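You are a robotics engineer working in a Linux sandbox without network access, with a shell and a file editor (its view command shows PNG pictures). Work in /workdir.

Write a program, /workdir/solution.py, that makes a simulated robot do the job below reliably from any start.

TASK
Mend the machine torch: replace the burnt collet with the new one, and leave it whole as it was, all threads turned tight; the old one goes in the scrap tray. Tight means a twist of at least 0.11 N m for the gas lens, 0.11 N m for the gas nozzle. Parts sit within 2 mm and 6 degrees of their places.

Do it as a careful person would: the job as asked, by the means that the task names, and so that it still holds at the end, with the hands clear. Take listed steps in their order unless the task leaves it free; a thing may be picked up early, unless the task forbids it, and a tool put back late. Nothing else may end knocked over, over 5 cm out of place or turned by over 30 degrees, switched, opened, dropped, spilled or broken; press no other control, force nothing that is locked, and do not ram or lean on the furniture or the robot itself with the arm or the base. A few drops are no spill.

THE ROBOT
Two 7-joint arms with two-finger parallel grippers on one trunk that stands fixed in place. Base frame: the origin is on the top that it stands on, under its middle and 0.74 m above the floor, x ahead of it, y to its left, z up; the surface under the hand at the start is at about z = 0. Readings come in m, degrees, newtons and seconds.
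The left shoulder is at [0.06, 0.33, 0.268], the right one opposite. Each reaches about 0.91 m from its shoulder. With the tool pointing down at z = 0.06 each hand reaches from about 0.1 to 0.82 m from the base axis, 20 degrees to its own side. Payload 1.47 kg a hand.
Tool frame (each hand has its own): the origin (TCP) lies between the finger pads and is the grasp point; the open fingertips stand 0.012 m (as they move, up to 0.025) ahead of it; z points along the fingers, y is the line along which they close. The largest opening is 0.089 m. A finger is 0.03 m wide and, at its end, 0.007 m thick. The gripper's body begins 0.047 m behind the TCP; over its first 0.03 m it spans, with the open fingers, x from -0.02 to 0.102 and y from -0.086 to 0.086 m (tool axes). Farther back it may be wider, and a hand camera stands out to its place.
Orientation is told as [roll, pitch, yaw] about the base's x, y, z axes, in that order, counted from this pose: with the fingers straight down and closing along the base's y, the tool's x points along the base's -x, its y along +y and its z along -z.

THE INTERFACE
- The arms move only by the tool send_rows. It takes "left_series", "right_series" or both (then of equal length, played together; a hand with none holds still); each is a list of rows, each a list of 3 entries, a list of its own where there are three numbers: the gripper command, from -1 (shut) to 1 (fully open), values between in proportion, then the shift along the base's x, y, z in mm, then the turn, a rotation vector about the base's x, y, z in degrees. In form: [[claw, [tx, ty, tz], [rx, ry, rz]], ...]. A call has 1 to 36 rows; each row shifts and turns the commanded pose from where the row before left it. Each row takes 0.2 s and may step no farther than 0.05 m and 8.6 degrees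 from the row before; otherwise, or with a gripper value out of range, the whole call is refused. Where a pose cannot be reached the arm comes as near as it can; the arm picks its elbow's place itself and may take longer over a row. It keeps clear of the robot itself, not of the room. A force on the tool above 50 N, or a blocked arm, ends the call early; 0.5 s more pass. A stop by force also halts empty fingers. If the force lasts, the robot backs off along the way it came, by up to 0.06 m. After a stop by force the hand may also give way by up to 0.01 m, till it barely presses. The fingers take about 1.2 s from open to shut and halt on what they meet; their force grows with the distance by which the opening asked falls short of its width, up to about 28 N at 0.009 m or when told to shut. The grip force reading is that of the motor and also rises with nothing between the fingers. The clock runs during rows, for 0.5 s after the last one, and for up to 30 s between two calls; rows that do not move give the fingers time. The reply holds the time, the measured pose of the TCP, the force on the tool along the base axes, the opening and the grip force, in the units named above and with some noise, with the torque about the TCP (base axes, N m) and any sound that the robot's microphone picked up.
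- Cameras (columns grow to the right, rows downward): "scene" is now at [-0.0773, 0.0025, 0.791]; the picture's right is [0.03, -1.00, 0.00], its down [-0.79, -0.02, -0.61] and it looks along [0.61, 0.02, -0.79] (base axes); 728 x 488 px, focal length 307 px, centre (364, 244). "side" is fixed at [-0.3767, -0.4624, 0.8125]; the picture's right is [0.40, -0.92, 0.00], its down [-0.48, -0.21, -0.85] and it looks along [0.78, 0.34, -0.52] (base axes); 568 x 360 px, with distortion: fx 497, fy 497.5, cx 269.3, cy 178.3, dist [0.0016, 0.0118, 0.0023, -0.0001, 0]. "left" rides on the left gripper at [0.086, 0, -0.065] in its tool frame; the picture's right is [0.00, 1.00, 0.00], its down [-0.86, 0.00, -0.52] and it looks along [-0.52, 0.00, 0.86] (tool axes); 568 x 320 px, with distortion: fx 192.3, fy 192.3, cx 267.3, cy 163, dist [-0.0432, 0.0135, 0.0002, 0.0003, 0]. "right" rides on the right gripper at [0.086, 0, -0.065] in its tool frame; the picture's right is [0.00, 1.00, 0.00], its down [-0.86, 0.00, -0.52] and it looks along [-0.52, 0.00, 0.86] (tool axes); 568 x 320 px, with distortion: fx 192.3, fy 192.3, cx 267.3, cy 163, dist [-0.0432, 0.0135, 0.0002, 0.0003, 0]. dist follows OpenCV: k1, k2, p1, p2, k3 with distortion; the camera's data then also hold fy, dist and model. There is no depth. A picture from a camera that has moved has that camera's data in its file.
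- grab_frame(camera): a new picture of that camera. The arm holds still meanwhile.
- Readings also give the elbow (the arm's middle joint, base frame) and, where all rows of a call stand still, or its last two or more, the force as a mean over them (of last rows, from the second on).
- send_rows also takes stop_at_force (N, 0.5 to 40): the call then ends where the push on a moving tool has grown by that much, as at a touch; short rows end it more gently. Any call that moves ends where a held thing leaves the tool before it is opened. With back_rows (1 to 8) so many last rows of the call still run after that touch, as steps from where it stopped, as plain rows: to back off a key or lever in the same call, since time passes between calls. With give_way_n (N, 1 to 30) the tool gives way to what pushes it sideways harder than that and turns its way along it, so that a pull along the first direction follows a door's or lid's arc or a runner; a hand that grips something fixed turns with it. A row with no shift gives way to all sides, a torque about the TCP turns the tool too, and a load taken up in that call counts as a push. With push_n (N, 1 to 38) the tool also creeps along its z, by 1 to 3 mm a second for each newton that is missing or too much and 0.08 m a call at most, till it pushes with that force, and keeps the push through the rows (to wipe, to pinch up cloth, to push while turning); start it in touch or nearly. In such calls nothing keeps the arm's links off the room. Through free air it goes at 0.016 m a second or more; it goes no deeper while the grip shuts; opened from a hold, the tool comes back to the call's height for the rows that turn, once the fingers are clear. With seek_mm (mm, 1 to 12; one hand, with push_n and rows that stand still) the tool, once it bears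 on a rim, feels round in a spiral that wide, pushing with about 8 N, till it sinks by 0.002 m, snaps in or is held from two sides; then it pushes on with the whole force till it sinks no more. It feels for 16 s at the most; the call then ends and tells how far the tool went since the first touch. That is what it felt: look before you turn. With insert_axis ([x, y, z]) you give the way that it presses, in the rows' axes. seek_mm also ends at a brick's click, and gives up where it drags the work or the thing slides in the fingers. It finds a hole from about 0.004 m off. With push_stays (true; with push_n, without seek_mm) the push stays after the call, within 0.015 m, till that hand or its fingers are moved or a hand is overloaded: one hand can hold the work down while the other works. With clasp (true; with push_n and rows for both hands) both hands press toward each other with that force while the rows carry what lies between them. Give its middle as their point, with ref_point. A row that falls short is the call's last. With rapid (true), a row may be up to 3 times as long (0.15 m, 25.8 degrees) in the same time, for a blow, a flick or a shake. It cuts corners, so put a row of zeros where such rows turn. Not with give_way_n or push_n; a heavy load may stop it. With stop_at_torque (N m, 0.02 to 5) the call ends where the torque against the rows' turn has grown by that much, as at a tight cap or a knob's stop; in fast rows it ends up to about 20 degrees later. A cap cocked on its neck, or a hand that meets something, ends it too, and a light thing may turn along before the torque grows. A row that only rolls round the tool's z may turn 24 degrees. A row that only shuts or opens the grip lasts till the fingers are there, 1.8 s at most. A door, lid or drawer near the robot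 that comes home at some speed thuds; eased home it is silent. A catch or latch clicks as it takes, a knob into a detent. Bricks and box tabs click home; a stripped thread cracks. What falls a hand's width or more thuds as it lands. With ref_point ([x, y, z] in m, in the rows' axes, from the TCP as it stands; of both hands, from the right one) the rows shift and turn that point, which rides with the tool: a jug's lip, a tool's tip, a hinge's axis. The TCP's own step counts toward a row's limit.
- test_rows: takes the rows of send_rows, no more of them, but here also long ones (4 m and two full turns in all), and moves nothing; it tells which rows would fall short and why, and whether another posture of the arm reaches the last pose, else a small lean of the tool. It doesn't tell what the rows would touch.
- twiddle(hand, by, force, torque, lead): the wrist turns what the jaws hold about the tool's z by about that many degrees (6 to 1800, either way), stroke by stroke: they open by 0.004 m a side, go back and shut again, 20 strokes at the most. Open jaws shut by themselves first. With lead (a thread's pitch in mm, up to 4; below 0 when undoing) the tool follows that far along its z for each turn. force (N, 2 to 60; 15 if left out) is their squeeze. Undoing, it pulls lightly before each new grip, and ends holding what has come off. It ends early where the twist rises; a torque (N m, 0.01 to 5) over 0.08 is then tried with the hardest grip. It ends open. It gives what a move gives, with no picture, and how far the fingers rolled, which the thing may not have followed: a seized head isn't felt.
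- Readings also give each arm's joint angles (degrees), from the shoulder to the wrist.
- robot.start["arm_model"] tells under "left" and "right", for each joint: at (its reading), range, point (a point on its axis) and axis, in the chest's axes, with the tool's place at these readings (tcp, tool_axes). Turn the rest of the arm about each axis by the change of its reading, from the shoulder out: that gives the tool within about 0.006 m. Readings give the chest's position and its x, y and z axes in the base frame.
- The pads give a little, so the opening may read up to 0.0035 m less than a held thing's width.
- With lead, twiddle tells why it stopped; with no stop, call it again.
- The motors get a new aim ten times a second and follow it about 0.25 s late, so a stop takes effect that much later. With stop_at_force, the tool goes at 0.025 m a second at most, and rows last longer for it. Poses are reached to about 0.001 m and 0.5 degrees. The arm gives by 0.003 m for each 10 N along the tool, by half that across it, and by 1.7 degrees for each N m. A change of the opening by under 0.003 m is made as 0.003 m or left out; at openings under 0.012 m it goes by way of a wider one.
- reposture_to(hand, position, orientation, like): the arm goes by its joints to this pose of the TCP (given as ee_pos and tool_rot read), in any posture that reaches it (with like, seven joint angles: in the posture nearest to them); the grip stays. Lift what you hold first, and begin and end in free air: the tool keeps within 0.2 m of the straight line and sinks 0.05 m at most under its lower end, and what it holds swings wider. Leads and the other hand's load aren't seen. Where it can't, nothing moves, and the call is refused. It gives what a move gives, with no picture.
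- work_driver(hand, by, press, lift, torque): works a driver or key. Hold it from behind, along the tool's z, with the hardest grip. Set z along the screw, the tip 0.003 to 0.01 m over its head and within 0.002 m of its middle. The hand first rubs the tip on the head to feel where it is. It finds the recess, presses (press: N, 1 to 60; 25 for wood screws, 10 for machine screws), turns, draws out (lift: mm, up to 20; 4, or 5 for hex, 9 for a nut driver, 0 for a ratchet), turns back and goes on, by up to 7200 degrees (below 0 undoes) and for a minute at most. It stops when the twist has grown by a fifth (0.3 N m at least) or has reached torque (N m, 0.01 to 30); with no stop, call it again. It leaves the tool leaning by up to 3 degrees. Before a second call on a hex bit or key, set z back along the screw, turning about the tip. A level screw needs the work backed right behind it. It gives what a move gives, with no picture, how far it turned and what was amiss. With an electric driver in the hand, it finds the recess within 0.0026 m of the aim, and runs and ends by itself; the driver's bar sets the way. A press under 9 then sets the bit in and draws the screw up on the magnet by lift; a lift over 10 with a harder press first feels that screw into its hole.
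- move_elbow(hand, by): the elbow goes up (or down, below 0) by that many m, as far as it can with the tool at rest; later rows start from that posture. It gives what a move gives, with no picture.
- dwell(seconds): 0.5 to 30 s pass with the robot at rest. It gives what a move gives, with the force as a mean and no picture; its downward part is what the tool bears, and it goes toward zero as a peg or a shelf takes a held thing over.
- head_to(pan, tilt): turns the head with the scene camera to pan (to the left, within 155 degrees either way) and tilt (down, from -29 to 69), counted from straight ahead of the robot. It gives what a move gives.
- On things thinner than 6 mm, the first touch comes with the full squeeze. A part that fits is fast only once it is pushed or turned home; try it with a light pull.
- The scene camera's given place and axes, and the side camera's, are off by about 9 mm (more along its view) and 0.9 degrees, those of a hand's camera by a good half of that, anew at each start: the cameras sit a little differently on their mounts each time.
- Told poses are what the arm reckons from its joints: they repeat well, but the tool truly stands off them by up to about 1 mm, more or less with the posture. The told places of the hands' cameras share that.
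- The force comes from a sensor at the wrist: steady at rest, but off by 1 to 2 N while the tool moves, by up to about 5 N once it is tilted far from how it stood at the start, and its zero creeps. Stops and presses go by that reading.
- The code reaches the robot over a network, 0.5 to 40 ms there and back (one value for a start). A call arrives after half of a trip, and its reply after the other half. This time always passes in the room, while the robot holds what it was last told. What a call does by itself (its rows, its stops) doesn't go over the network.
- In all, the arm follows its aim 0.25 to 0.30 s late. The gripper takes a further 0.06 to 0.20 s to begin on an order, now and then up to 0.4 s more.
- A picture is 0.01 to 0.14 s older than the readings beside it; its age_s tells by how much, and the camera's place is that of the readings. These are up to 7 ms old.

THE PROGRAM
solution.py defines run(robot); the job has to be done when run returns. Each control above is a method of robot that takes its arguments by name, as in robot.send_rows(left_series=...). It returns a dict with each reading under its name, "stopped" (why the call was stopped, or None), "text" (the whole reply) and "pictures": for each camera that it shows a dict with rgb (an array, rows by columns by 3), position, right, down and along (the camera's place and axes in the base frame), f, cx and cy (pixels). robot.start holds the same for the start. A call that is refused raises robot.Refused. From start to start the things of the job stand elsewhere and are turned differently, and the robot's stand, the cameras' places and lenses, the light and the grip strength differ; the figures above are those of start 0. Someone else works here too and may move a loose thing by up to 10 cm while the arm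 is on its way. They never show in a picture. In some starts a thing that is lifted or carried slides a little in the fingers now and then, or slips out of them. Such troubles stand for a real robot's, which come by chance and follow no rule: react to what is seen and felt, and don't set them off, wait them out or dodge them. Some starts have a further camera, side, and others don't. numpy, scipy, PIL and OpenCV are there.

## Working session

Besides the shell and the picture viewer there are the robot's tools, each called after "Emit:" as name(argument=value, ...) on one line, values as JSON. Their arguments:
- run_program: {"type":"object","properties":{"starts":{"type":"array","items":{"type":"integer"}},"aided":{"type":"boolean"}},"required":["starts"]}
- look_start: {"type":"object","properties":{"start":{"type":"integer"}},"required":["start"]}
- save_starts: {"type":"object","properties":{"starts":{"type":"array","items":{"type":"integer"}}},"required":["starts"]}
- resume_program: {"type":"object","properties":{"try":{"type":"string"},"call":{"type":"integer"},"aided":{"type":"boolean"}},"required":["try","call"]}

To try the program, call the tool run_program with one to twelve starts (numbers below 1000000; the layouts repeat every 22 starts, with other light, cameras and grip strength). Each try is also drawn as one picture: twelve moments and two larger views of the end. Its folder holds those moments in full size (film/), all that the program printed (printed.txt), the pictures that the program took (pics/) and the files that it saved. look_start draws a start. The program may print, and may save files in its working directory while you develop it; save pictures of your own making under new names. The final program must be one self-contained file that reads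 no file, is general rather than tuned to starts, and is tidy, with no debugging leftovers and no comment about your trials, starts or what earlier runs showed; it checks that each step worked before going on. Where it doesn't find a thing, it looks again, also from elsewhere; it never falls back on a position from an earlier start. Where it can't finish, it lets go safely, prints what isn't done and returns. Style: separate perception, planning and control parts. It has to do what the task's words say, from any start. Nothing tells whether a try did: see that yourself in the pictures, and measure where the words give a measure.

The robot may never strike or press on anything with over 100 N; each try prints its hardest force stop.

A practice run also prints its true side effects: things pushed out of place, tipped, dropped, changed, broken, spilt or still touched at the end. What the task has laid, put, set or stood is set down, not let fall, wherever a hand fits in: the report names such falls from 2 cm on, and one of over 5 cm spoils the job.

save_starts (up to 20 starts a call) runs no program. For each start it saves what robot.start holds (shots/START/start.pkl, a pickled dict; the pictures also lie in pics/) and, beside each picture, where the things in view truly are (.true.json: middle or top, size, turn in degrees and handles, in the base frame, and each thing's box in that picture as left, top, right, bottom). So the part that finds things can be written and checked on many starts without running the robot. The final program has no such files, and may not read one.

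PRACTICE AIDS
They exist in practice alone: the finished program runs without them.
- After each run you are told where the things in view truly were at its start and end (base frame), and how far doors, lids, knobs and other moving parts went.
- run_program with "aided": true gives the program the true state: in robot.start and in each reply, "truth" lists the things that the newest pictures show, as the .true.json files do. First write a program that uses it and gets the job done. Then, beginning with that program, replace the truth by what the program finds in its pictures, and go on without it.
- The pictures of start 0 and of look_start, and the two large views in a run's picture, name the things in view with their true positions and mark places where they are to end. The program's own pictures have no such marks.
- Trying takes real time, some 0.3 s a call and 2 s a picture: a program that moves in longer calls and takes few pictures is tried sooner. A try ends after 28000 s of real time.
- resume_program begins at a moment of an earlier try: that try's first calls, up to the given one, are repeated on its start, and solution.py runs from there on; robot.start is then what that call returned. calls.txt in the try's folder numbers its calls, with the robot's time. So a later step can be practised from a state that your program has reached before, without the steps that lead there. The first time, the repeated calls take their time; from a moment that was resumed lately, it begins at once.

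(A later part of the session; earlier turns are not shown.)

```bash
cd /workdir && cat src/d_view* src/e_fit*
```

```text
# ----------------------------------------------------------------------------
# Perception
# ----------------------------------------------------------------------------

# For each colour: its hue, the tolerance of the hue, and the least and most saturation.
HUES = {"pink": (346, 14, 0.17, 0.55), "red": (2, 10, 0.4, 2), "copper": (22, 10, 0.3, 2),
        "brass": (42, 11, 0.3, 2), "blue": (216, 22, 0.3, 0.7), "navy": (218, 22, 0.58, 2)}


def balanced(rgb):
    """The picture scaled so that the grey bench, which fills most of it, is (1, 1, 1)."""
    image = np.asarray(rgb, np.float32)
    pixels = image[::3, ::3].reshape(-1, 3) + 1.0
    pixels = pixels[pixels.mean(1) > 0.5 * np.median(pixels.mean(1))]
    tint = pixels / pixels.mean(1, keepdims=True)
    grey = np.abs(tint - 1).max(1) < 0.2
    if np.count_nonzero(grey) > 100:
        pixels = pixels[grey & (tint[:, 2] >= np.median(tint[grey, 2]))]
    return image / np.median(pixels, axis=0)


def colour_score(image, colour):
    """For each pixel of a balanced picture, a number that is over 0 where it has this colour."""
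    smooth = cv2.GaussianBlur(image, (0, 0), 0.6)
    hue, saturation, value = cv2.split(cv2.cvtColor(smooth, cv2.COLOR_RGB2HSV))
    chroma = saturation * value
    if colour == "cream":
        red, green, blue = cv2.split(cv2.GaussianBlur(image, (0, 0), 0.9) + 0.02)
        tint = (np.minimum(red, green) - blue) / green + 0.07 * np.clip(value - 1.1, 0, 0.6)  # highlights pale
        return np.minimum.reduce([(tint - 0.045) / 0.03, (0.25 - saturation) / 0.1, (value - 0.5) / 0.2])
    if colour == "paper":  # cream, with whatever is printed on it
        score = colour_score(image, "cream")
        sheets = cv2.morphologyEx((score > 0).astype(np.uint8), cv2.MORPH_OPEN, np.ones((2, 2), np.uint8))
        borders, _ = cv2.findContours(sheets, cv2.RETR_EXTERNAL, cv2.CHAIN_APPROX_SIMPLE)
        return np.maximum(score, cv2.erode(cv2.drawContours(sheets, borders, -1, 1, cv2.FILLED), None) - 0.5)
    if colour == "dark":
        return np.minimum((0.55 - value) / 0.2, (0.26 - chroma) / 0.08)
    if colour == "dim":  # narrow, and darker than what is round it
        red, _, blue = cv2.split(smooth)
        around = cv2.morphologyEx(red, cv2.MORPH_CLOSE, np.ones((13, 13), np.uint8))
        return np.minimum((0.8 - red / (around + 0.01)) / 0.2, (0.2 - red + blue) / 0.08)
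    middle, tolerance, least, most = HUES[colour]
    return np.minimum.reduce([(tolerance - np.abs(wrap(hue - middle))) / 5, (chroma - 0.09) / 0.06,
                              (saturation - least) / 0.15, (most - saturation) / 0.15])


class View:
    """A picture with its camera. `mount` is the camera's shift and turn from where it is told."""

    def __init__(self, picture, mount=None, own=()):
        self.image = balanced(picture["rgb"])
        axes = np.column_stack([picture["right"], picture["down"], picture["along"]])
        self.told = Pose(picture["position"], Rotation.from_matrix(axes).as_matrix())
        self.focal = np.array([picture["f"], picture.get("fy", picture["f"])])
        self.centre = np.array([picture["cx"], picture["cy"]])
        self.distortion = np.array(picture.get("dist", np.zeros(5)), float)
        self.own = list(own)
        self.masks = {}
        self.remount(np.zeros(6) if mount is None else mount)

    def remount(self, mount):
        self.camera = self.told * Pose(mount[:3], Rotation.from_rotvec(mount[3:]).as_matrix())

    def depth(self, points):
        return (np.asarray(points) - self.camera.place) @ self.camera.axes[:, 2]

    def project(self, points):
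        local = (np.atleast_2d(points) - self.camera.place) @ self.camera.axes
        flat = np.clip(local[:, :2] / np.maximum(local[:, 2:], 1e-3), -3, 3)
        x, y = flat.T
        k1, k2, p1, p2, k3 = self.distortion
        r2 = x * x + y * y
        swell = 1 + r2 * (k1 + r2 * (k2 + r2 * k3))
        bent = np.column_stack([x * swell + 2 * p1 * x * y + p2 * (r2 + 2 * x * x),
                                y * swell + 2 * p2 * x * y + p1 * (r2 + 2 * y * y)])
        return bent * self.focal + self.centre

    def lift(self, pixels, height):
        """Where the rays of these pixels meet the level plane at this height."""
        bent = (np.reshape(pixels, (-1, 1, 2)) - self.centre) / self.focal
        flat = cv2.undistortPoints(bent, np.eye(3), self.distortion).reshape(-1, 2)
        rays = np.column_stack([flat, np.ones(len(flat))]) @ self.camera.axes.T
        reach = (height - self.camera.place[2]) / np.minimum(rays[:, 2:], -1e-3)
        return self.camera.place + rays * reach

    def covers(self, pixels, margin=0):
        rows, columns = self.image.shape[:2]
        return np.all((pixels >= margin) & (pixels <= np.array([columns, rows]) - 1 - margin), axis=-1)

    def mask(self, colour):
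        """How much each pixel, from 0 to 1, is of this colour."""
        if colour not in self.masks:
            self.masks[colour] = np.clip(colour_score(self.image, colour) + 0.5, 0, 1).astype(np.float32)
        return self.masks[colour]

    def blobs(self, colour):
        """The middle and the area of each patch of this colour."""
        _, _, sizes, middles = cv2.connectedComponentsWithStats((self.mask(colour) > 0.5).astype(np.uint8))
        return [(middle, area) for middle, area in zip(middles[1:], sizes[1:, cv2.CC_STAT_AREA]) if area > 3]

    def stencil(self, pieces, window):
        """The part of each pixel that these pieces cover, within (left, top, right, bottom)."""
        left, top, right, bottom = window
        if not pieces:
            return np.zeros((bottom - top, right - left), np.float32)
        fine = 3 if (right - left) * (bottom - top) < 10000 else 1
        sheet = np.zeros(((bottom - top) * fine, (right - left) * fine), np.uint8)
        for piece in pieces:
            piece = piece[self.depth(piece) > 0.01]
            if len(piece) > 2:
                pixels = (self.project(piece) - (left, top) + 0.5) * fine - 0.5
                corners = np.round(np.clip(pixels, -2e4, 2e4) * 16).astype(np.int32)
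                cv2.fillConvexPoly(sheet, cv2.convexHull(corners), 255, shift=4)
        return cv2.resize(sheet, (right - left, bottom - top), interpolation=cv2.INTER_AREA) / np.float32(255)

    def window(self, pieces, margin, whole=False):
        """The rectangle round these pieces, `whole` or cut to the picture; None if they are out of it."""
        points = np.vstack(pieces)
        if self.depth(points).min() < 0.01:
            return None
        pixels, size = self.project(points), np.array(self.image.shape[1::-1])
        low, high = np.floor(pixels.min(0) - margin).astype(int), np.ceil(pixels.max(0) + margin).astype(int)
        if np.any(np.minimum(high, size) - np.maximum(low, 0) < 3):
            return None
        border = size // 4 if whole else 0
        return (*np.maximum(low, -border), *np.minimum(high, size + border))

    def showing(self, thing, pose, window):
        """The thing's pieces, placed, if any of it may fall in this window."""
        pieces = placed(thing.shape, pose)
        pixels = self.project(np.vstack(pieces))
        return pieces if np.all(pixels.max(0) > window[:2]) and np.all(pixels.min(0) < window[2:]) else []


def sample(image, pixels):
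    """The image's values at a two-dimensional array of pixel positions."""
    pixels = pixels.astype(np.float32)
    return cv2.remap(image, pixels[..., 0], pixels[..., 1], cv2.INTER_CUBIC, borderMode=cv2.BORDER_REPLICATE)


def crop(image, window):
    """This rectangle of the image, with zeros where it reaches beyond it."""
    left, top, right, bottom = window
    shift = np.float32([[1, 0, -left], [0, 1, -top]])
    return cv2.warpAffine(image, shift, (int(right - left), int(bottom - top)), flags=cv2.INTER_NEAREST)


def pieces_of(things):
    return [piece for thing, pose in things.items() for piece in placed(thing.shape, pose)]


def patches_of(thing):
    """Its (colour, pieces) pairs, with the flat marks last."""
    return [*thing.painted.items(), *thing.marks.items()]


def hiding(view, piece, others):
    """Those of the other pieces that may hide some of this one from the camera, which is above them all."""
    away = (piece.mean(0) - view.camera.place) * (1, 1, 0)
    low, far = piece[:, 2].min() + 0.0005, (piece @ away).max()
    return [other for other in others if other[:, 2].max() > low and (other @ away).min() < far]


def unlike(thing, pieces, pose):
    """The thing's pieces other than these, placed."""
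    return placed([piece for piece in thing.shape if not any(piece is own for own in pieces)], pose)


def likeness(view, thing, pose, others, slack=0.0):
    """How well the thing's colours fill its silhouette and end there, within `slack` of this pose.

    Returns the likeness from 0 to 1, the weight that it deserves, and where the thing fits best.
    """
    middle = pose(thing.middle)
    depth = view.depth(middle)
    reach = int(np.ceil(slack * view.focal[0] / max(depth, 0.05)))
    frame = view.window(placed(thing.shape, pose), 4, whole=True)
    if frame is None or not view.covers(view.project(middle)[0], -reach - 10):
        return 0.0, 0.0, pose
    wide = np.add(frame, (-reach, -reach, reach, reach))
    inside = crop(np.ones(view.image.shape[:2], np.float32), wide)
    neighbours = [piece for other in others.items() for piece in view.showing(*other, wide)]
    scores, weights = [], []
    for colour, pieces in patches_of(thing):
        alike = [piece for other, at in others.items() for piece in placed(other.painted.get(colour, ()), at)]
        free = inside * (1 - view.stencil(view.own + alike, wide))
        covers = neighbours + unlike(thing, pieces, pose)
        whole = [(piece, view.stencil([piece], frame)) for piece in placed(pieces, pose)]
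        drawn = np.max([cut * (1 - view.stencil(hiding(view, piece, covers), frame)) for piece, cut in whole], axis=0)
        around, seen = cv2.dilate(drawn, np.ones((7, 7), np.uint8)), crop(view.mask(colour), wide) * free
        shared, due, found = (cv2.matchTemplate(a, b, cv2.TM_CCORR)
                              for a, b in ((seen, drawn), (free, drawn), (seen, around)))
        scores.append(shared / (due + found - shared + 1.0))
        weights.append(np.sqrt(np.clip(due, 0, 400)) * (1.0 if not weights else 0.5))
        if len(weights) == 1:
            shown = due / (np.max([cut for _, cut in whole], axis=0).sum() + 1e-6)
    total = np.sum(weights, axis=0) + 1e-6
    score = np.sum(np.multiply(scores, weights), axis=0) / total
    offsets = np.hypot(*(np.indices(score.shape) - reach)) / max(reach, 1)
    row, column = np.unravel_index(np.argmax(score * np.minimum(2 * shown, 1) - 0.05 * offsets), score.shape)
    best = view.lift(view.project(middle) + (column - reach, row - reach), middle[2])[0]
    weight = weights[0][row, column] / 20 * np.clip(2 * shown[row, column] - 0.4, 0, 1)
    return float(score[row, column]), float(weight), pose.shifted(best - middle)


def within(pixels, hull, margin):
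    """Which pixels lie in this convex polygon, grown by the margin."""
    edges = np.roll(hull, -1, 0) - hull
    normals = np.column_stack([edges[:, 1], -edges[:, 0]])
    normals /= np.linalg.norm(normals, axis=1, keepdims=True) + 1e-9
    return np.all(pixels @ normals.T - (hull * normals).sum(1) < margin, axis=1)


def hull_of(view, piece):
    pixels = view.project(piece)
    order = cv2.convexHull(pixels.astype(np.float32), returnPoints=False)[:, 0]
    return order, pixels[order]


def outline(view, shape, pose, others):
    """Points on the shape's visible outline, in its own frame, and their normals in the picture."""
    pieces = placed(shape, pose)
    if view.window(pieces, 0) is None:
        return np.zeros((0, 3)), np.zeros((0, 2))
    hulls = [hull_of(view, piece) for piece in pieces]
    points, normals = [], []
    for piece, there, (order, hull) in zip(shape, pieces, hulls):
        edges = np.roll(hull, -1, 0) - hull
        lengths = np.linalg.norm(edges, axis=1) + 1e-9
        ends = np.cumsum(lengths)
        stations = np.arange(0.5, ends[-1], max(1.0, ends[-1] / 160))
        k = np.searchsorted(ends, stations)
        share = (1 - (ends[k] - stations) / lengths[k])[:, None]
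        spots = piece[order[k]] * (1 - share) + piece[np.roll(order, -1)[k]] * share
        facing = np.column_stack([edges[k, 1], -edges[k, 0]]) / lengths[k, None]
        pixels = view.project(pose(spots))
        shown = view.covers(pixels, 4)
        for _, other in hulls:
            if other is not hull:
                shown &= ~within(pixels + 0.7 * facing, other, 0.0)
        for cover in hiding(view, there, others) + view.own:
            if view.window([cover], 2) is not None:
                shown &= ~within(pixels + facing, hull_of(view, cover)[1], 1.0)
        points.append(spots[shown])
        normals.append(facing[shown])
    return np.vstack(points), np.vstack(normals)


def edge_offsets(view, colour, pixels, normals, reach):
    """How far along each normal the colour's edge lies, and whether there is one."""
    steps = np.arange(-reach - 2.0, reach + 2.01, 0.25)
    lines = pixels[:, None] + steps[:, None] * normals[:, None]
    strength = sample(view.mask(colour), lines)
    if reach > 2:
        profile, least = strength, 0.3
    else:
        colours = sample(view.image, lines)
        contrast = colours[:, np.abs(steps + 2) < 1].mean(1) - colours[:, np.abs(steps - 2) < 1].mean(1)
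        contrast /= np.linalg.norm(contrast, axis=1, keepdims=True) + 1e-6
        profile, least = (colours * contrast[:, None]).sum(2), 0.08
    fall = profile[:, :-6] - profile[:, 6:]
    middles = steps[3:-3]
    best = np.argmax(fall * (np.abs(middles) <= reach) * (1 - 0.4 * (middles / reach) ** 2), axis=1)
    best = np.clip(best, 1, len(middles) - 2)
    rows = np.arange(len(best))
    before, peak, after = fall[rows, best - 1], fall[rows, best], fall[rows, best + 1]
    nudge = np.clip(0.5 * (before - after) / np.minimum(before - 2 * peak + after, -1e-6), -1, 1)
    inside = strength[rows, np.maximum(best - 4, 0)]
    return middles[best] + 0.25 * nudge, (peak > least) & (inside > 0.3)


def fit_outlines(views, poses, spread, others, reaches=(3, 1.5, 1.5), mount=None):
    """The unknowns that lay the outlines of some things on the edges in the views.

    `poses` makes those things' poses from the unknowns, and `mount` the cameras' mount;
    `spread` is how far each unknown may stray from zero. Also returns the share of the
    outlines that found their edge.
    """
    spread = np.array(spread, float)
    patches = [(thing, *patch) for thing in poses(0 * spread) for patch in patches_of(thing)]
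    state = np.zeros(len(spread) + len(patches))  # the unknowns, then how much blur swells each patch

    def settle(state):
        values = spread * state[:len(spread)]
        for view in views if mount else ():
            view.remount(mount(values))
        return values, poses(values)

    def misses(state, matches):
        at = settle(state)[1]
        return np.concatenate([((view.project(at[patches[k][0]](points)) - edges) * normals).sum(1)
                               + 0.5 * state[len(spread) + k] for view, k, points, normals, edges in matches])

    share = 0.0
    for reach in reaches:
        at, matches, total = settle(state)[1], [], 0
        for k, (thing, colour, shape) in enumerate(patches):
            rest = {other: pose for other, pose in {**others, **at}.items() if other is not thing}
            covers = pieces_of(rest) + unlike(thing, shape, at[thing])
            for view in views:
                points, normals = outline(view, shape, at[thing], covers)
                if len(points):
                    pixels = view.project(at[thing](points))
                    offsets, found = edge_offsets(view, colour, pixels, normals, reach)
                    edges = pixels + offsets[:, None] * normals
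                    matches.append((view, k, points[found], normals[found], edges[found]))
                    total += len(points)
        if sum(len(match[2]) for match in matches) < 10:
            return settle(state)[0], 0.0

        def cost(state):
            gaps = misses(state, matches) / (0.2 * reach)
            return np.concatenate([np.sign(gaps) * np.sqrt(np.log1p(gaps ** 2)), state])

        state = least_squares(cost, state, method="lm", max_nfev=12 * (len(state) + 1)).x
        share = np.count_nonzero(np.abs(misses(state, matches)) < 0.7) / total
    return settle(state)[0], share
```

```bash
cd /workdir && cat src/f_eyes*
```

```text
def finger_pieces(tool, opening):
    """The fingers and their links, as the hand's own camera sees them."""
    tip = 0.0255 - 0.013 * (opening / 0.0887) ** 2

    def slab(side, half, near, far, *backs):
        return block((-half, half), side * (opening / 2 + np.array([near, far])), tip - np.array(backs))

    return [tool(piece) for side in (-1, 1) for piece in (
        slab(side, 0.0125, 0, 0.007, 0, 0.02), slab(side, 0.0145, 0, 0.0125, 0.019, 0.045),
        np.vstack([slab(side, 0.015, 0.002, 0.014, 0.04), slab(side, 0.02, 0.002, 0.034, 0.075)]))]


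def agreement(views, thing, pose, others, slack):
    """The likeness over all the views that show the thing, and the pose that they agree on."""
    scores, weights, poses = zip(*(likeness(view, thing, pose, others, slack) for view in views))
    say = np.multiply(weights, np.power(scores, 4)) / np.square([view.depth(pose.place) for view in views]) + 1e-9
    place = np.average([found.place for found in poses], axis=0, weights=say)
    return float(np.dot(scores, weights) / (np.sum(weights) + 0.02)), Pose(place, pose.axes)


def standing(thing, height=0.0):
    """The ways in which a thing may stand upright at this height."""
    return [Pose.level(0, 0, height, yaw) for yaw in range(0, int(thing.symmetry) or 1, 10)]


def find(views, thing, others, near, radius, rests=None, plausible=None, least=0.55):
    """Where the thing is within the radius, resting in one of these ways; None if it isn't seen."""
    rests, size = rests or standing(thing), np.sqrt(thing.areas.sum())
    height = np.mean([rest(thing.middle)[2] for rest in rests])
    guesses, settled = [], []
    for view in views:
        for pixel, area in view.blobs(thing.colour):
            spot = view.lift(pixel, height)[0]
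            due = (size * view.focal[0] / max(view.depth(spot), 0.03)) ** 2
            if apart(spot, near) > radius or not 0.2 < area / due < 4:
                continue
            if any(apart(spot, other) < 0.3 * size for other in settled):
                continue
            for slack in (0.3 * size, 0.1 * size):
                poses = filter(plausible, (rest.shifted((spot - rest(thing.middle)) * (1, 1, 0)) for rest in rests))
                score, _, pose = max((likeness(view, thing, pose, others, slack) for pose in poses),
                                     key=lambda result: result[0] * min(3 * result[1], 1))
                spot = pose(thing.middle)
                if score < least - 0.15:
                    break
            else:
                guesses.append(pose)
                settled += [spot] if score > 0.75 else []
    results = [agreement(views, thing, pose, others, 0.008) for pose in guesses]
    score, pose = max(results, key=lambda result: result[0], default=(0.0, None))
    return pose if score > least else None


@dataclass
class Guess:
    """A pose, and how far it may be off: three shifts and three turns along the axes of `frame`."""
    pose: Pose
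    frame: Pose
    spread: tuple

    @classmethod
    def level(cls, thing, pose, shift=0.005, spin=5.0):
        turns = thing.symmetry or not upright(pose)
        return cls(pose, Pose(pose.place), (shift, shift, 0, 0, 0, spin if turns else 0))

    def changed(self, change):
        nudge = Pose(change[:3], Rotation.from_rotvec(change[3:], degrees=True).as_matrix())
        return self.frame * nudge * self.frame.inverse() * self.pose


def measure(views, guesses, others, reaches=(3, 1.5, 1.5)):
    """The poses of some things (thing: guess) fitted to their outlines; also the share of those found."""
    spreads = np.array([guess.spread for guess in guesses.values()], float)

    def poses(unknowns):
        changes = np.zeros_like(spreads)
        changes[spreads > 0] = unknowns
        return {thing: guess.changed(change) for (thing, guess), change in zip(guesses.items(), changes)}

    unknowns, share = fit_outlines(views, poses, spreads[spreads > 0], others, reaches)
    return poses(unknowns), share


def calibrate(views, thing, pose, others):
    """A hand camera's mount and a thing's pose, from views all round it; also the share of its outline found."""
    def poses(unknowns):
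        return {thing: Pose.level(*pose.place[:2] + unknowns[6:8], 0, pose.yaw + unknowns[8])}

    spread = [0.006] * 3 + [0.012] * 3 + [0.01, 0.01, 4.0]
    unknowns, share = fit_outlines(views, poses, spread, others, (7, 5, 3, 1.5, 1.5), lambda unknowns: unknowns[:6])
    return unknowns[:6], poses(unknowns)[thing], share


def sighting_mount(view, seen, true):
    """The camera's turn that makes a point which it puts at `seen` lie in the direction of `true`."""
    a, b = view.told.inverse()([seen, true])
    return np.concatenate([np.zeros(3), np.cross(a, b) / np.linalg.norm(a) / np.linalg.norm(b)])


ORIGINAL_PARTS = (OLD_COLLET, ELECTRODE, LENS, NOZZLE, GUIDE)
WIDE_REACHES = (7, 4, 2, 1.5)


class Eyes:
    """Takes the pictures, and keeps the world and the grips in line with them."""

    def __init__(self, robot, world):
        self.robot, self.world, self.mounts = robot, world, {}
        self.overview = None

    def view(self, camera, own=()):
        return View(self.robot.grab_frame(camera=camera)["pictures"][camera], self.mounts.get(camera), own)

    def hand(self, arm):
        own = finger_pieces(arm.tool, arm.opening)
        return self.view(arm.side, own)

    def scene(self, place):
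        tilt = np.degrees(np.arctan2(0.8, np.hypot(*place[:2]) + 0.08))
        self.robot.head_to(pan=heading(place), tilt=float(min(tilt, 68)))
        return self.view("scene")

    def find_torch(self):
        """Looks about with the head till it sees the torch, whose place is then known to a few centimetres."""
        whole = torch_with(ORIGINAL_PARTS)
        for bearing in (0, 45, -45, 90, -90):
            torch = Pose(turn("z", bearing) @ (0.5, 0, 0))
            for _ in range(2):
                self.overview = self.scene(torch.place)
                leaflet = find([self.overview], LEAFLET, {}, (0, 0), 1.1)
                torch = find([self.overview], whole, {LEAFLET: leaflet} if leaflet else {}, (0, 0), 1.0, least=0.5)
                if torch is None:
                    break
            else:
                self.world.update({TORCH: torch, **{part: torch * Pose(part.seat) for part in ORIGINAL_PARTS}})
                self.find_loose([self.overview], LEAFLET, torch.place, 0.7)
                return
        raise Trouble("the torch is nowhere to be seen")

    def calibrate(self, side, views):
        """Finds how this hand's camera sits on its mount, and tells whether that worked."""
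        fitted, rough = self.world.fitted(), self.world[TORCH]
        torch, others = torch_with(fitted), self.world.without(TORCH, *fitted)
        pose = rough if self.mounts else find(views, torch, others, rough.place, 0.08, least=0.5)
        if pose is None:
            return False
        mount, pose, share = calibrate(views, torch, pose, others)
        if share < 0.55:
            return False
        if not self.mounts:
            self.mounts["scene"] = sighting_mount(self.overview, rough(torch.middle), pose(torch.middle))
            self.overview.remount(self.mounts["scene"])
        self.mounts[side] = mount
        self.world.move(TORCH, pose)
        return True

    def find_loose(self, views, thing, near, radius, held=None, least=0.55):
        """Looks for a thing that stands on the bench, and tells whether it is found."""
        others = {**self.world.without(thing, *self.world.riders(thing)), **(held or {})}

        def faces_the_work(pose):
            return pose.inverse()(self.world[TORCH].place)[1] < 0

        pose = find(views, thing, others, near, radius, None, faces_the_work if thing is LEAFLET else None, least)
        if pose is None:
            return False
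        pose = measure(views, {thing: Guess.level(thing, pose, 0.01)}, others, WIDE_REACHES)[0][thing]
        if thing.marks:
            pose = max(pose, pose * Pose.level(0, 0, 0, 180),
                       key=lambda option: agreement(views, thing, option, others, 0.004)[0])
        elif thing in self.world and thing.symmetry == 180 and abs(wrap(pose.yaw - self.world[thing].yaw)) > 90:
            pose = pose * Pose.level(0, 0, 0, 180)
        self.world.move(thing, pose)
        return True

    def misses(self, view, thing, held=None):
        """Whether the view shows the thing's place without the thing."""
        others = {**self.world.without(thing), **(held or {})}
        score, weight, _ = likeness(view, thing, self.world[thing], others, 0.005)
        return weight > 0.15 and score < 0.35

    def track(self, view, held=None):
        """Follows the things on the bench that someone has moved, and tells whether there are any."""
        moved = False
        for thing, pose in self.world.without(TORCH, LEAFLET).items():
            if upright(pose) and pose.place[2] < 0.002 and self.misses(view, thing, held):
                moved |= self.find_loose([view], thing, pose(thing.middle), 0.13, held, 0.65)
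        return moved

    def refine(self, views, thing, held=None):
        """Fits the place of a thing, or of the torch with what is on it, to these close views."""
        parts = self.world.fitted() if thing is TORCH else []
        shape = torch_with(parts) if thing is TORCH else thing
        guess = Guess.level(shape, self.world[thing], *((0.0015, 0.5) if thing is TORCH else (0.004, 3.0)))
        others = {**self.world.without(thing, *parts), **(held or {})}
        poses, share = measure(views, {shape: guess}, others, (3, 1.5, 1.5) if thing is TORCH else WIDE_REACHES)
        if share > 0.35:
            self.world.move(thing, poses[shape])
        return share > 0.35

    def measure_lean(self, views):
        """Fits how the electrode leans in the holder's hole, and tells whether it is there."""
        hole = self.world[HOLDER] * SMALL_HOLE
        guess = Guess(hole.raised(-HOLE_DEPTH), hole.raised(-HOLE_DEPTH / 2), (0.0003, 0.0003, 0, 3, 3, 0))
        poses, share = measure(views, {ELECTRODE: guess}, self.world.without(ELECTRODE), WIDE_REACHES)
        self.world[ELECTRODE] = poses[ELECTRODE]
        return share > 0.35

    def check_grip(self, arm, view, may_have_slid=True):
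        """Corrects the grip by the picture.

        One picture can't tell a slide down from a lean toward the camera, so a small
        change counts as a lean of a slim part, and a large one as a slide.
        """
        part, pose = arm.load, arm.tool * arm.grip
        frame = Pose.level(*pose((0, 0, part.pinch)), arm.tool.yaw)

        def fit(start, slide, lean):
            guess = Guess(start, frame, (0, 0.0007, slide, 0, lean, 0))
            poses, share = measure([view], {part: guess}, self.world, WIDE_REACHES)
            return poses[part] if share > 0.35 else start

        slid = fit(pose, 0.005, 0) if may_have_slid else pose
        if slid.place[2] < pose.place[2] - 0.0022:
            found = fit(slid, 0.002, 3.0) if part.symmetry else slid
        else:
            found = fit(pose, 0, 3.0 if part.width < 0.015 else 0)
        arm.grip = arm.tool.inverse() * found
```

```bash
cd /workdir && cat src/g_plan* src/h_arm*
```

```text
# ----------------------------------------------------------------------------
# Planning
# ----------------------------------------------------------------------------

FINGER_REACH = 0.0245    # from the TCP to the tips of nearly shut fingers
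FINGER_ROOM = 0.016     # how much wider than a part the fingers open round it
FULL_OPENING = 0.0887
WRIST_BACK, WRIST_ASIDE, ARM_STRETCH = 0.247, 0.076, 0.632
MOST_SWING = 115.0      # of the hand's camera, from pointing away from the shoulder


def tool_axes(yaw, tilt=0.0):
    """The fingers point down, tilted toward the camera's side, which lies at `yaw`."""
    return turn("z", yaw) @ turn("y", -tilt) @ np.diag([1.0, -1.0, -1.0])


def tilt_of(tool):
    return float(np.degrees(np.arccos(np.clip(-tool.axes[2, 2], -1, 1))))


def hand_balls(opening):
    """Balls (x, y, z, radius) that fill out the hand, in the tool's frame."""
    balls = [(0.086, 0, -0.068, 0.024), (0.05, 0, -0.085, 0.015),
             (0, 0, -0.13, 0.048), (0, 0, -0.18, 0.045), (0, 0, -0.24, 0.05)]
    for side in (-1, 1):
        balls += [(x, side * (opening / 2 + 0.004), z, 0.0045)
                  for x in (-0.011, 0, 0.011) for z in (0.019, 0.010, 0.001)]
        balls += [(x, side * (opening / 2 + 0.007), -0.012, 0.009) for x in (-0.007, 0.007)]
        balls += [(0, side * (opening / 2 + 0.013), -0.030, 0.017),
                  (0, side * (opening / 2 + 0.022), -0.058, 0.020), (0, side * 0.02, -0.09, 0.04)]
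    return np.array(balls)


def held_balls(part, grip):
    corners = np.vstack([piece[::4] if len(piece) > 8 else piece for piece in part.shape])
    return np.column_stack([grip(corners), np.zeros(len(corners))])


def between(start, end, spin, share):
    """The pose part way along a straight move that turns by `spin` about the vertical."""
    rest = turn("z", -spin) @ end.axes @ start.axes.T
    lean = Rotation.from_rotvec(share * Rotation.from_matrix(rest).as_rotvec()).as_matrix()
    return Pose(start.place + share * (end.place - start.place), turn("z", share * spin) @ lean @ start.axes)


class Planner:
    """Chooses one arm's poses and ways among the things in `world` (thing: pose)."""

    def __init__(self, side, shoulders, world):
        self.side, self.world = side, world
        self.shoulder = shoulders[side]
        self.fixtures = [(HEAD_POST, Pose())] + [(ARM_FOOT, Pose.level(*at[:2])) for at in shoulders.values()]

    def bearing(self, place):
        return heading(place - self.shoulder)

    def swing(self, tool):
        return wrap(tool.yaw - self.bearing(tool.place))

    def stretch(self, tool):
        """How far the arm's two long links have to span."""
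        along = tool.axes[:, 2]
        back = self.shoulder - (tool.place - WRIST_BACK * along)
        axial = back @ along
        return float(np.hypot(np.linalg.norm(back - axial * along) - WRIST_ASIDE, axial))

    def reaches(self, tool):
        return self.stretch(tool) <= ARM_STRETCH and apart(tool.place, self.shoulder) > 0.19

    def gaps(self, tools, balls, skip=()):
        """For each pose, the room between the hand and forearm and each thing but those to skip."""
        centres = []
        for tool in tools:
            wrist = tool((0, 0, -WRIST_BACK))
            forearm = wrist + np.outer((0.12, 0.24, 0.36, 0.48), self.shoulder + 0.2 * UP - wrist)
            centres.append(np.vstack([tool(balls[:, :3]), forearm]))
        centres, radii = np.vstack(centres), np.concatenate([balls[:, 3], np.full(4, 0.055)])
        things = [item for item in self.world.items() if item[0] not in skip] + self.fixtures
        return np.column_stack([(thing.distance(pose.inverse()(centres)).reshape(len(tools), -1) - radii).min(1)
                                for thing, pose in things])

    def costs(self, tools, opening, skip=(), lift=0.0):
        """How awkward each pose is, with room to rise from it; infinite if it can't be taken."""
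        costs = np.full(len(tools), np.inf)
        fit = [k for k, tool in enumerate(tools)
               if abs(self.swing(tool)) <= MOST_SWING and self.reaches(tool) and self.reaches(tool.raised(lift))]
        if fit:
            balls = hand_balls(opening)
            gaps = self.gaps([tools[k].raised(h) for k in fit for h in (0, lift)], balls, skip)
            for k, gap in zip(fit, gaps.reshape(len(fit), 2, -1).min(1)):
                tool = tools[k]
                over_bench = (tool(balls[:, :3])[:, 2] - balls[:, 3]).min()
                if gap.min() > 0.002 and over_bench > -0.001:
                    costs[k] = (4 * (np.maximum(1 - gap / 0.035, 0) ** 2).sum() + (tilt_of(tool) / 12) ** 2
                                + 0.5 * (self.swing(tool) / MOST_SWING) ** 2
                                + max(self.stretch(tool) - 0.60, 0) / 0.04)
        return costs

    def best(self, tools, opening, skip=(), lift=0.0):
        """The least awkward of these poses, and its cost."""
        costs = self.costs(tools, opening, skip, lift)
        return tools[int(np.argmin(costs))], float(costs.min())

    def room(self, part, pose):
        """For a part with this pose: the opening round it, the things to come close to, and the rise from there."""
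        bearer = self.world.bearer(pose.place)
        close = {part, *self.world.riders(bearer), bearer} if bearer else {part}
        return part.width + FINGER_ROOM, close, rise(self.world, part, pose)

    def placing(self, part, grip, berth):
        """The tool's pose that holds the part at this berth, and the cost of it."""
        keyed = part.symmetry and self.world.bearer(berth.place) is TORCH
        tools = [berth * Pose(axes=turn("z", spin)) * grip.inverse() for spin in range(0, 1 if keyed else 360, 15)]
        return self.best(tools, *self.room(part, berth))

    def grasp(self, part, berth):
        """The best grasp for taking the part to this berth, and its cost."""
        chosen, pose = (None, np.inf), self.world[part]
        for tools in grasps(part, pose):
            tool, cost = self.best(tools, *self.room(part, pose))
            if cost < chosen[1]:
                cost += self.placing(part, grip_on(part, pose, tool), berth)[1]
                chosen = min(chosen, (tool, cost), key=lambda option: option[1])
        return chosen

    def within_reach(self, tool):
        """This pose, drawn in toward the shoulder as far as it has to be."""
        inward = turn("z", self.bearing(tool.place)) @ (-0.005, 0, 0)
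        while self.stretch(tool) > ARM_STRETCH and apart(tool.place, self.shoulder) > 0.3:
            tool = tool.shifted(inward)
        return tool

    def way(self, start, goal, swing, balls, skip=()):
        """Legs (pose, spin) up, across and down, no higher than keeps the hand clear.

        `swing` is the camera's present swing, with the full turns that the wrist has made.
        """
        spin = wrap(self.bearing(goal.place) - self.bearing(start.place)) + self.swing(goal) - swing
        wanted = np.minimum(self.gaps([start, goal], balls, skip).min(0) - 0.003, 0.025)
        options = []
        for height in np.arange(min(start.place[2], goal.place[2]), 0.46, 0.03):
            first, second = (self.within_reach(end.raised(max(height - end.place[2], 0))) for end in (start, goal))
            legs = [(first, 0.0), (second, spin), (goal, 0.0)]
            tools = [tool for begin, (end, turning) in zip((start, first, second), legs)
                     for tool in steps(begin, end, turning, 0.012)]
            options.append(((self.gaps(tools, balls, skip) - wanted).min(), legs))
            if options[-1][0] >= 0:
                break
        return max(options, key=lambda option: option[0])[1]

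    def rest_pose(self):
        """Out to its own side, clear of the work and of the scene camera's view."""
        bearing = 65.0 * np.sign(self.shoulder[1])
        place = self.shoulder + turn("z", bearing) @ (0.33, 0, 0.15)
        return Pose(place, tool_axes(bearing - 90.0 * np.sign(bearing)))

    def free_spot(self, part):
        """A place near the torch where the part can stand, with room for the hand round it."""
        torch = self.world[TORCH]
        spots = [torch * Pose.level(x, y) for x in np.arange(-0.14, 0.13, 0.02) for y in np.arange(-0.14, 0.15, 0.02)]
        feet = np.array([spot.place for spot in spots])
        room = np.min([thing.distance(pose.inverse()(feet + 0.005 * UP))
                       for thing, pose in [*self.world.items(), *self.fixtures] if thing is not part], axis=0)
        scores = []
        for spot, gap in zip(spots, room):
            over = Pose(spot.place + 0.15 * UP, tool_axes(0))
            scores.append(min(gap, 0.075) - 0.1 * apart(spot.place, torch.place)
                          - 2 * max(self.stretch(over) - 0.59, 0) - max(0.28 - apart(spot.place, self.shoulder), 0)
                          - max(0.2 - apart(spot.place, (0, 0)), 0))
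        return spots[int(np.argmax(scores))]


def steps(start, end, spin, length, angle=8.0):
    """Poses evenly along a straight move, no farther apart than this; the last is its end."""
    rest = Rotation.from_matrix(turn("z", -spin) @ end.axes @ start.axes.T).magnitude()
    count = max(np.linalg.norm(end.place - start.place) / length, (abs(spin) + np.degrees(rest)) / angle, 1)
    count = int(np.ceil(count))
    return [between(start, end, spin, (k + 1) / count) for k in range(count)]


def rise(world, part, pose):
    """How far a part has to rise from this pose till it is free to move sideways."""
    bearer = world.bearer(pose.place)
    if bearer is TORCH and pose.place[2] > 0.05:
        return part.seat[2] + part.entry + 0.007 - pose.place[2]
    return max(0.015, bearer.height + 0.008 - pose.place[2]) if bearer in (HOLDER, TRAY) else 0.015


def grasps(part, pose):
    """Lists of grasps of a part, each list with one tilt, the easiest first."""
    if upright(pose):
        for tilt in (0,) if part.thread else (0, 10, 20, 30, 40):
            tips = (0, 0, part.pinch + 0.005 * np.tan(np.radians(tilt)))
            yield [pose * Pose(tips, tool_axes(yaw, tilt)) * Pose((0, 0, -FINGER_REACH))
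                   for yaw in range(0, 360, 180 if part.symmetry else 15)]


def grip_on(part, pose, tool):
    """The part's pose in the tool's frame once the fingers have shut on it and centred it."""
    grip = tool.inverse() * pose
    return grip.shifted((0, -grip((0, 0, part.pinch))[1], 0))
# ----------------------------------------------------------------------------
# Control
# ----------------------------------------------------------------------------

STILL = (np.zeros(3), np.zeros(3))
MOST_ROWS = 36


class Arm:
    """Moves one arm and its gripper. `aim` is the commanded pose and `tool` the measured one."""

    def __init__(self, robot, side, planner):
        self.robot, self.side, self.planner = robot, side, planner
        self.readings = robot.start
        self.aim, self.asked_opening = self.tool, self.opening
        self.load, self.grip = None, None
        model = robot.start["arm_model"][side]
        self.wrist_sense = -np.sign(np.dot(model["axis"][6], model["tool_axes"][2]))

    def reading(self, name):
        return np.array(self.readings[f"{self.side}_{name}"], float)

    @property
    def tool(self):
        axes = Rotation.from_euler("xyz", self.reading("tool_rot"), degrees=True).as_matrix()
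        return Pose(self.reading("ee_pos"), axes @ np.diag([-1.0, 1.0, -1.0]))

    @property
    def opening(self):
        return float(self.reading("width"))

    @property
    def swing(self):
        """The camera's swing from pointing away from the shoulder, as the wrist is wound."""
        wound = self.wrist_sense * self.reading("joint angles")[6]
        return wound + wrap(self.planner.swing(self.tool) - wound)

    def holds(self, part):
        return part.width - 0.0032 < self.opening < part.width + 0.002

    def send(self, moves, **options):
        """Plays (shift, turn) rows, and tells whether something stopped them."""
        claw = float(np.clip(2 * self.asked_opening / FULL_OPENING - 1, -1, 1))
        # The robot takes shifts in tenths of a millimetre, so each row makes up for the one before.
        totals = np.round(np.cumsum([np.zeros(3)] + [shift for shift, _ in moves], axis=0), 4)
        moves = list(zip(np.diff(totals, axis=0), (spin for _, spin in moves)))
        for first in range(0, len(moves), MOST_ROWS):
            batch, before = moves[first:first + MOST_ROWS], self.aim
            rows = [[claw, np.round(1000 * shift, 1).tolist(), spin.tolist()] for shift, spin in batch]
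            self.readings = self.robot.send_rows(**{f"{self.side}_series": rows}, **options)
            for shift, spin in batch:
                self.aim = Pose(self.aim.place + shift,
                                Rotation.from_rotvec(spin, degrees=True).as_matrix() @ self.aim.axes)
            stopped = self.readings["stopped"]
            if stopped and "on the row's line" in stopped:
                way = self.aim.place - before.place
                self.aim = before.shifted(way * ((self.tool.place - before.place) @ way) / (way @ way + 1e-12))
            elif stopped or "push_n" in options or np.linalg.norm(self.aim.place - self.tool.place) > 0.005:
                self.aim = self.tool
            if self.load and not self.holds(self.load):
                part, self.load = self.load, None
                raise Setback(f"the {part.name} has left the fingers")
            if stopped:
                return True
        return False

    def follow(self, legs, pace=0.04, **options):
        """Goes straight from pose to pose; each leg is (pose, spin about the vertical)."""
        tools = [self.aim]
        for goal, spin in legs:
            tools += steps(tools[-1], goal, spin, pace) + [goal]
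        moves = [(b.place - a.place, Rotation.from_matrix(b.axes @ a.axes.T).as_rotvec(degrees=True))
                 for a, b in zip(tools, tools[1:])]
        return self.send(moves, **options)

    def move(self, goal, pace=0.03):
        if self.follow([(goal, wrap(goal.yaw - self.aim.yaw))], pace):
            raise Setback("the hand has met something")

    def travel(self, goal):
        """Goes round and over the things on the bench to this pose."""
        balls = hand_balls(self.opening)
        if self.load:
            balls = np.vstack([balls, held_balls(self.load, self.grip)])
        legs = self.planner.way(self.aim, goal, self.swing, balls, {self.load})
        if self.follow(legs, 0.03 if self.load else 0.04):
            raise Setback("the hand has met something")
        if np.linalg.norm(self.tool.place - goal.place) > 0.004:
            raise Setback("the arm has fallen short")

    def feel(self, goal, force, pace=0.005):
        """Goes slowly toward the goal, and tells whether it touched something on the way."""
        return self.follow([(goal, wrap(goal.yaw - self.aim.yaw))], pace, stop_at_force=force)

    def seek(self, force=6):
        """Feels round in a spiral till the held part sinks, then pushes it home."""
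        self.send([STILL] * 2, push_n=force, seek_mm=4, insert_axis=[0, 0, -1])

    def roll(self, degrees, rate, lead=0.0, **options):
        """Turns about the vertical, rising by `lead` for each turn to the left."""
        count = int(np.ceil(abs(degrees) / rate))
        row = (lead * degrees / 360 / max(count, 1) * UP, degrees / max(count, 1) * UP)
        return self.send([row] * count + [STILL], **options)

    def resists_pull(self):
        """Lifts the held part a little, and comes down again if it holds the hand back."""
        self.send([STILL] * 2)
        before, low = self.reading("force")[2], self.aim
        self.send([(0.003 * UP, np.zeros(3)), STILL, STILL])
        resists = self.reading("force")[2] < before - 4
        if resists:
            self.move(low)
        return resists

    def open(self, opening):
        self.load, self.asked_opening = None, opening
        self.send([STILL])

    def shut_on(self, part, grip):
        self.asked_opening = 0.0
        self.send([STILL])
        if not self.holds(part):
            raise Setback(f"the fingers have missed the {part.name}")
        self.load, self.grip = part, grip
```

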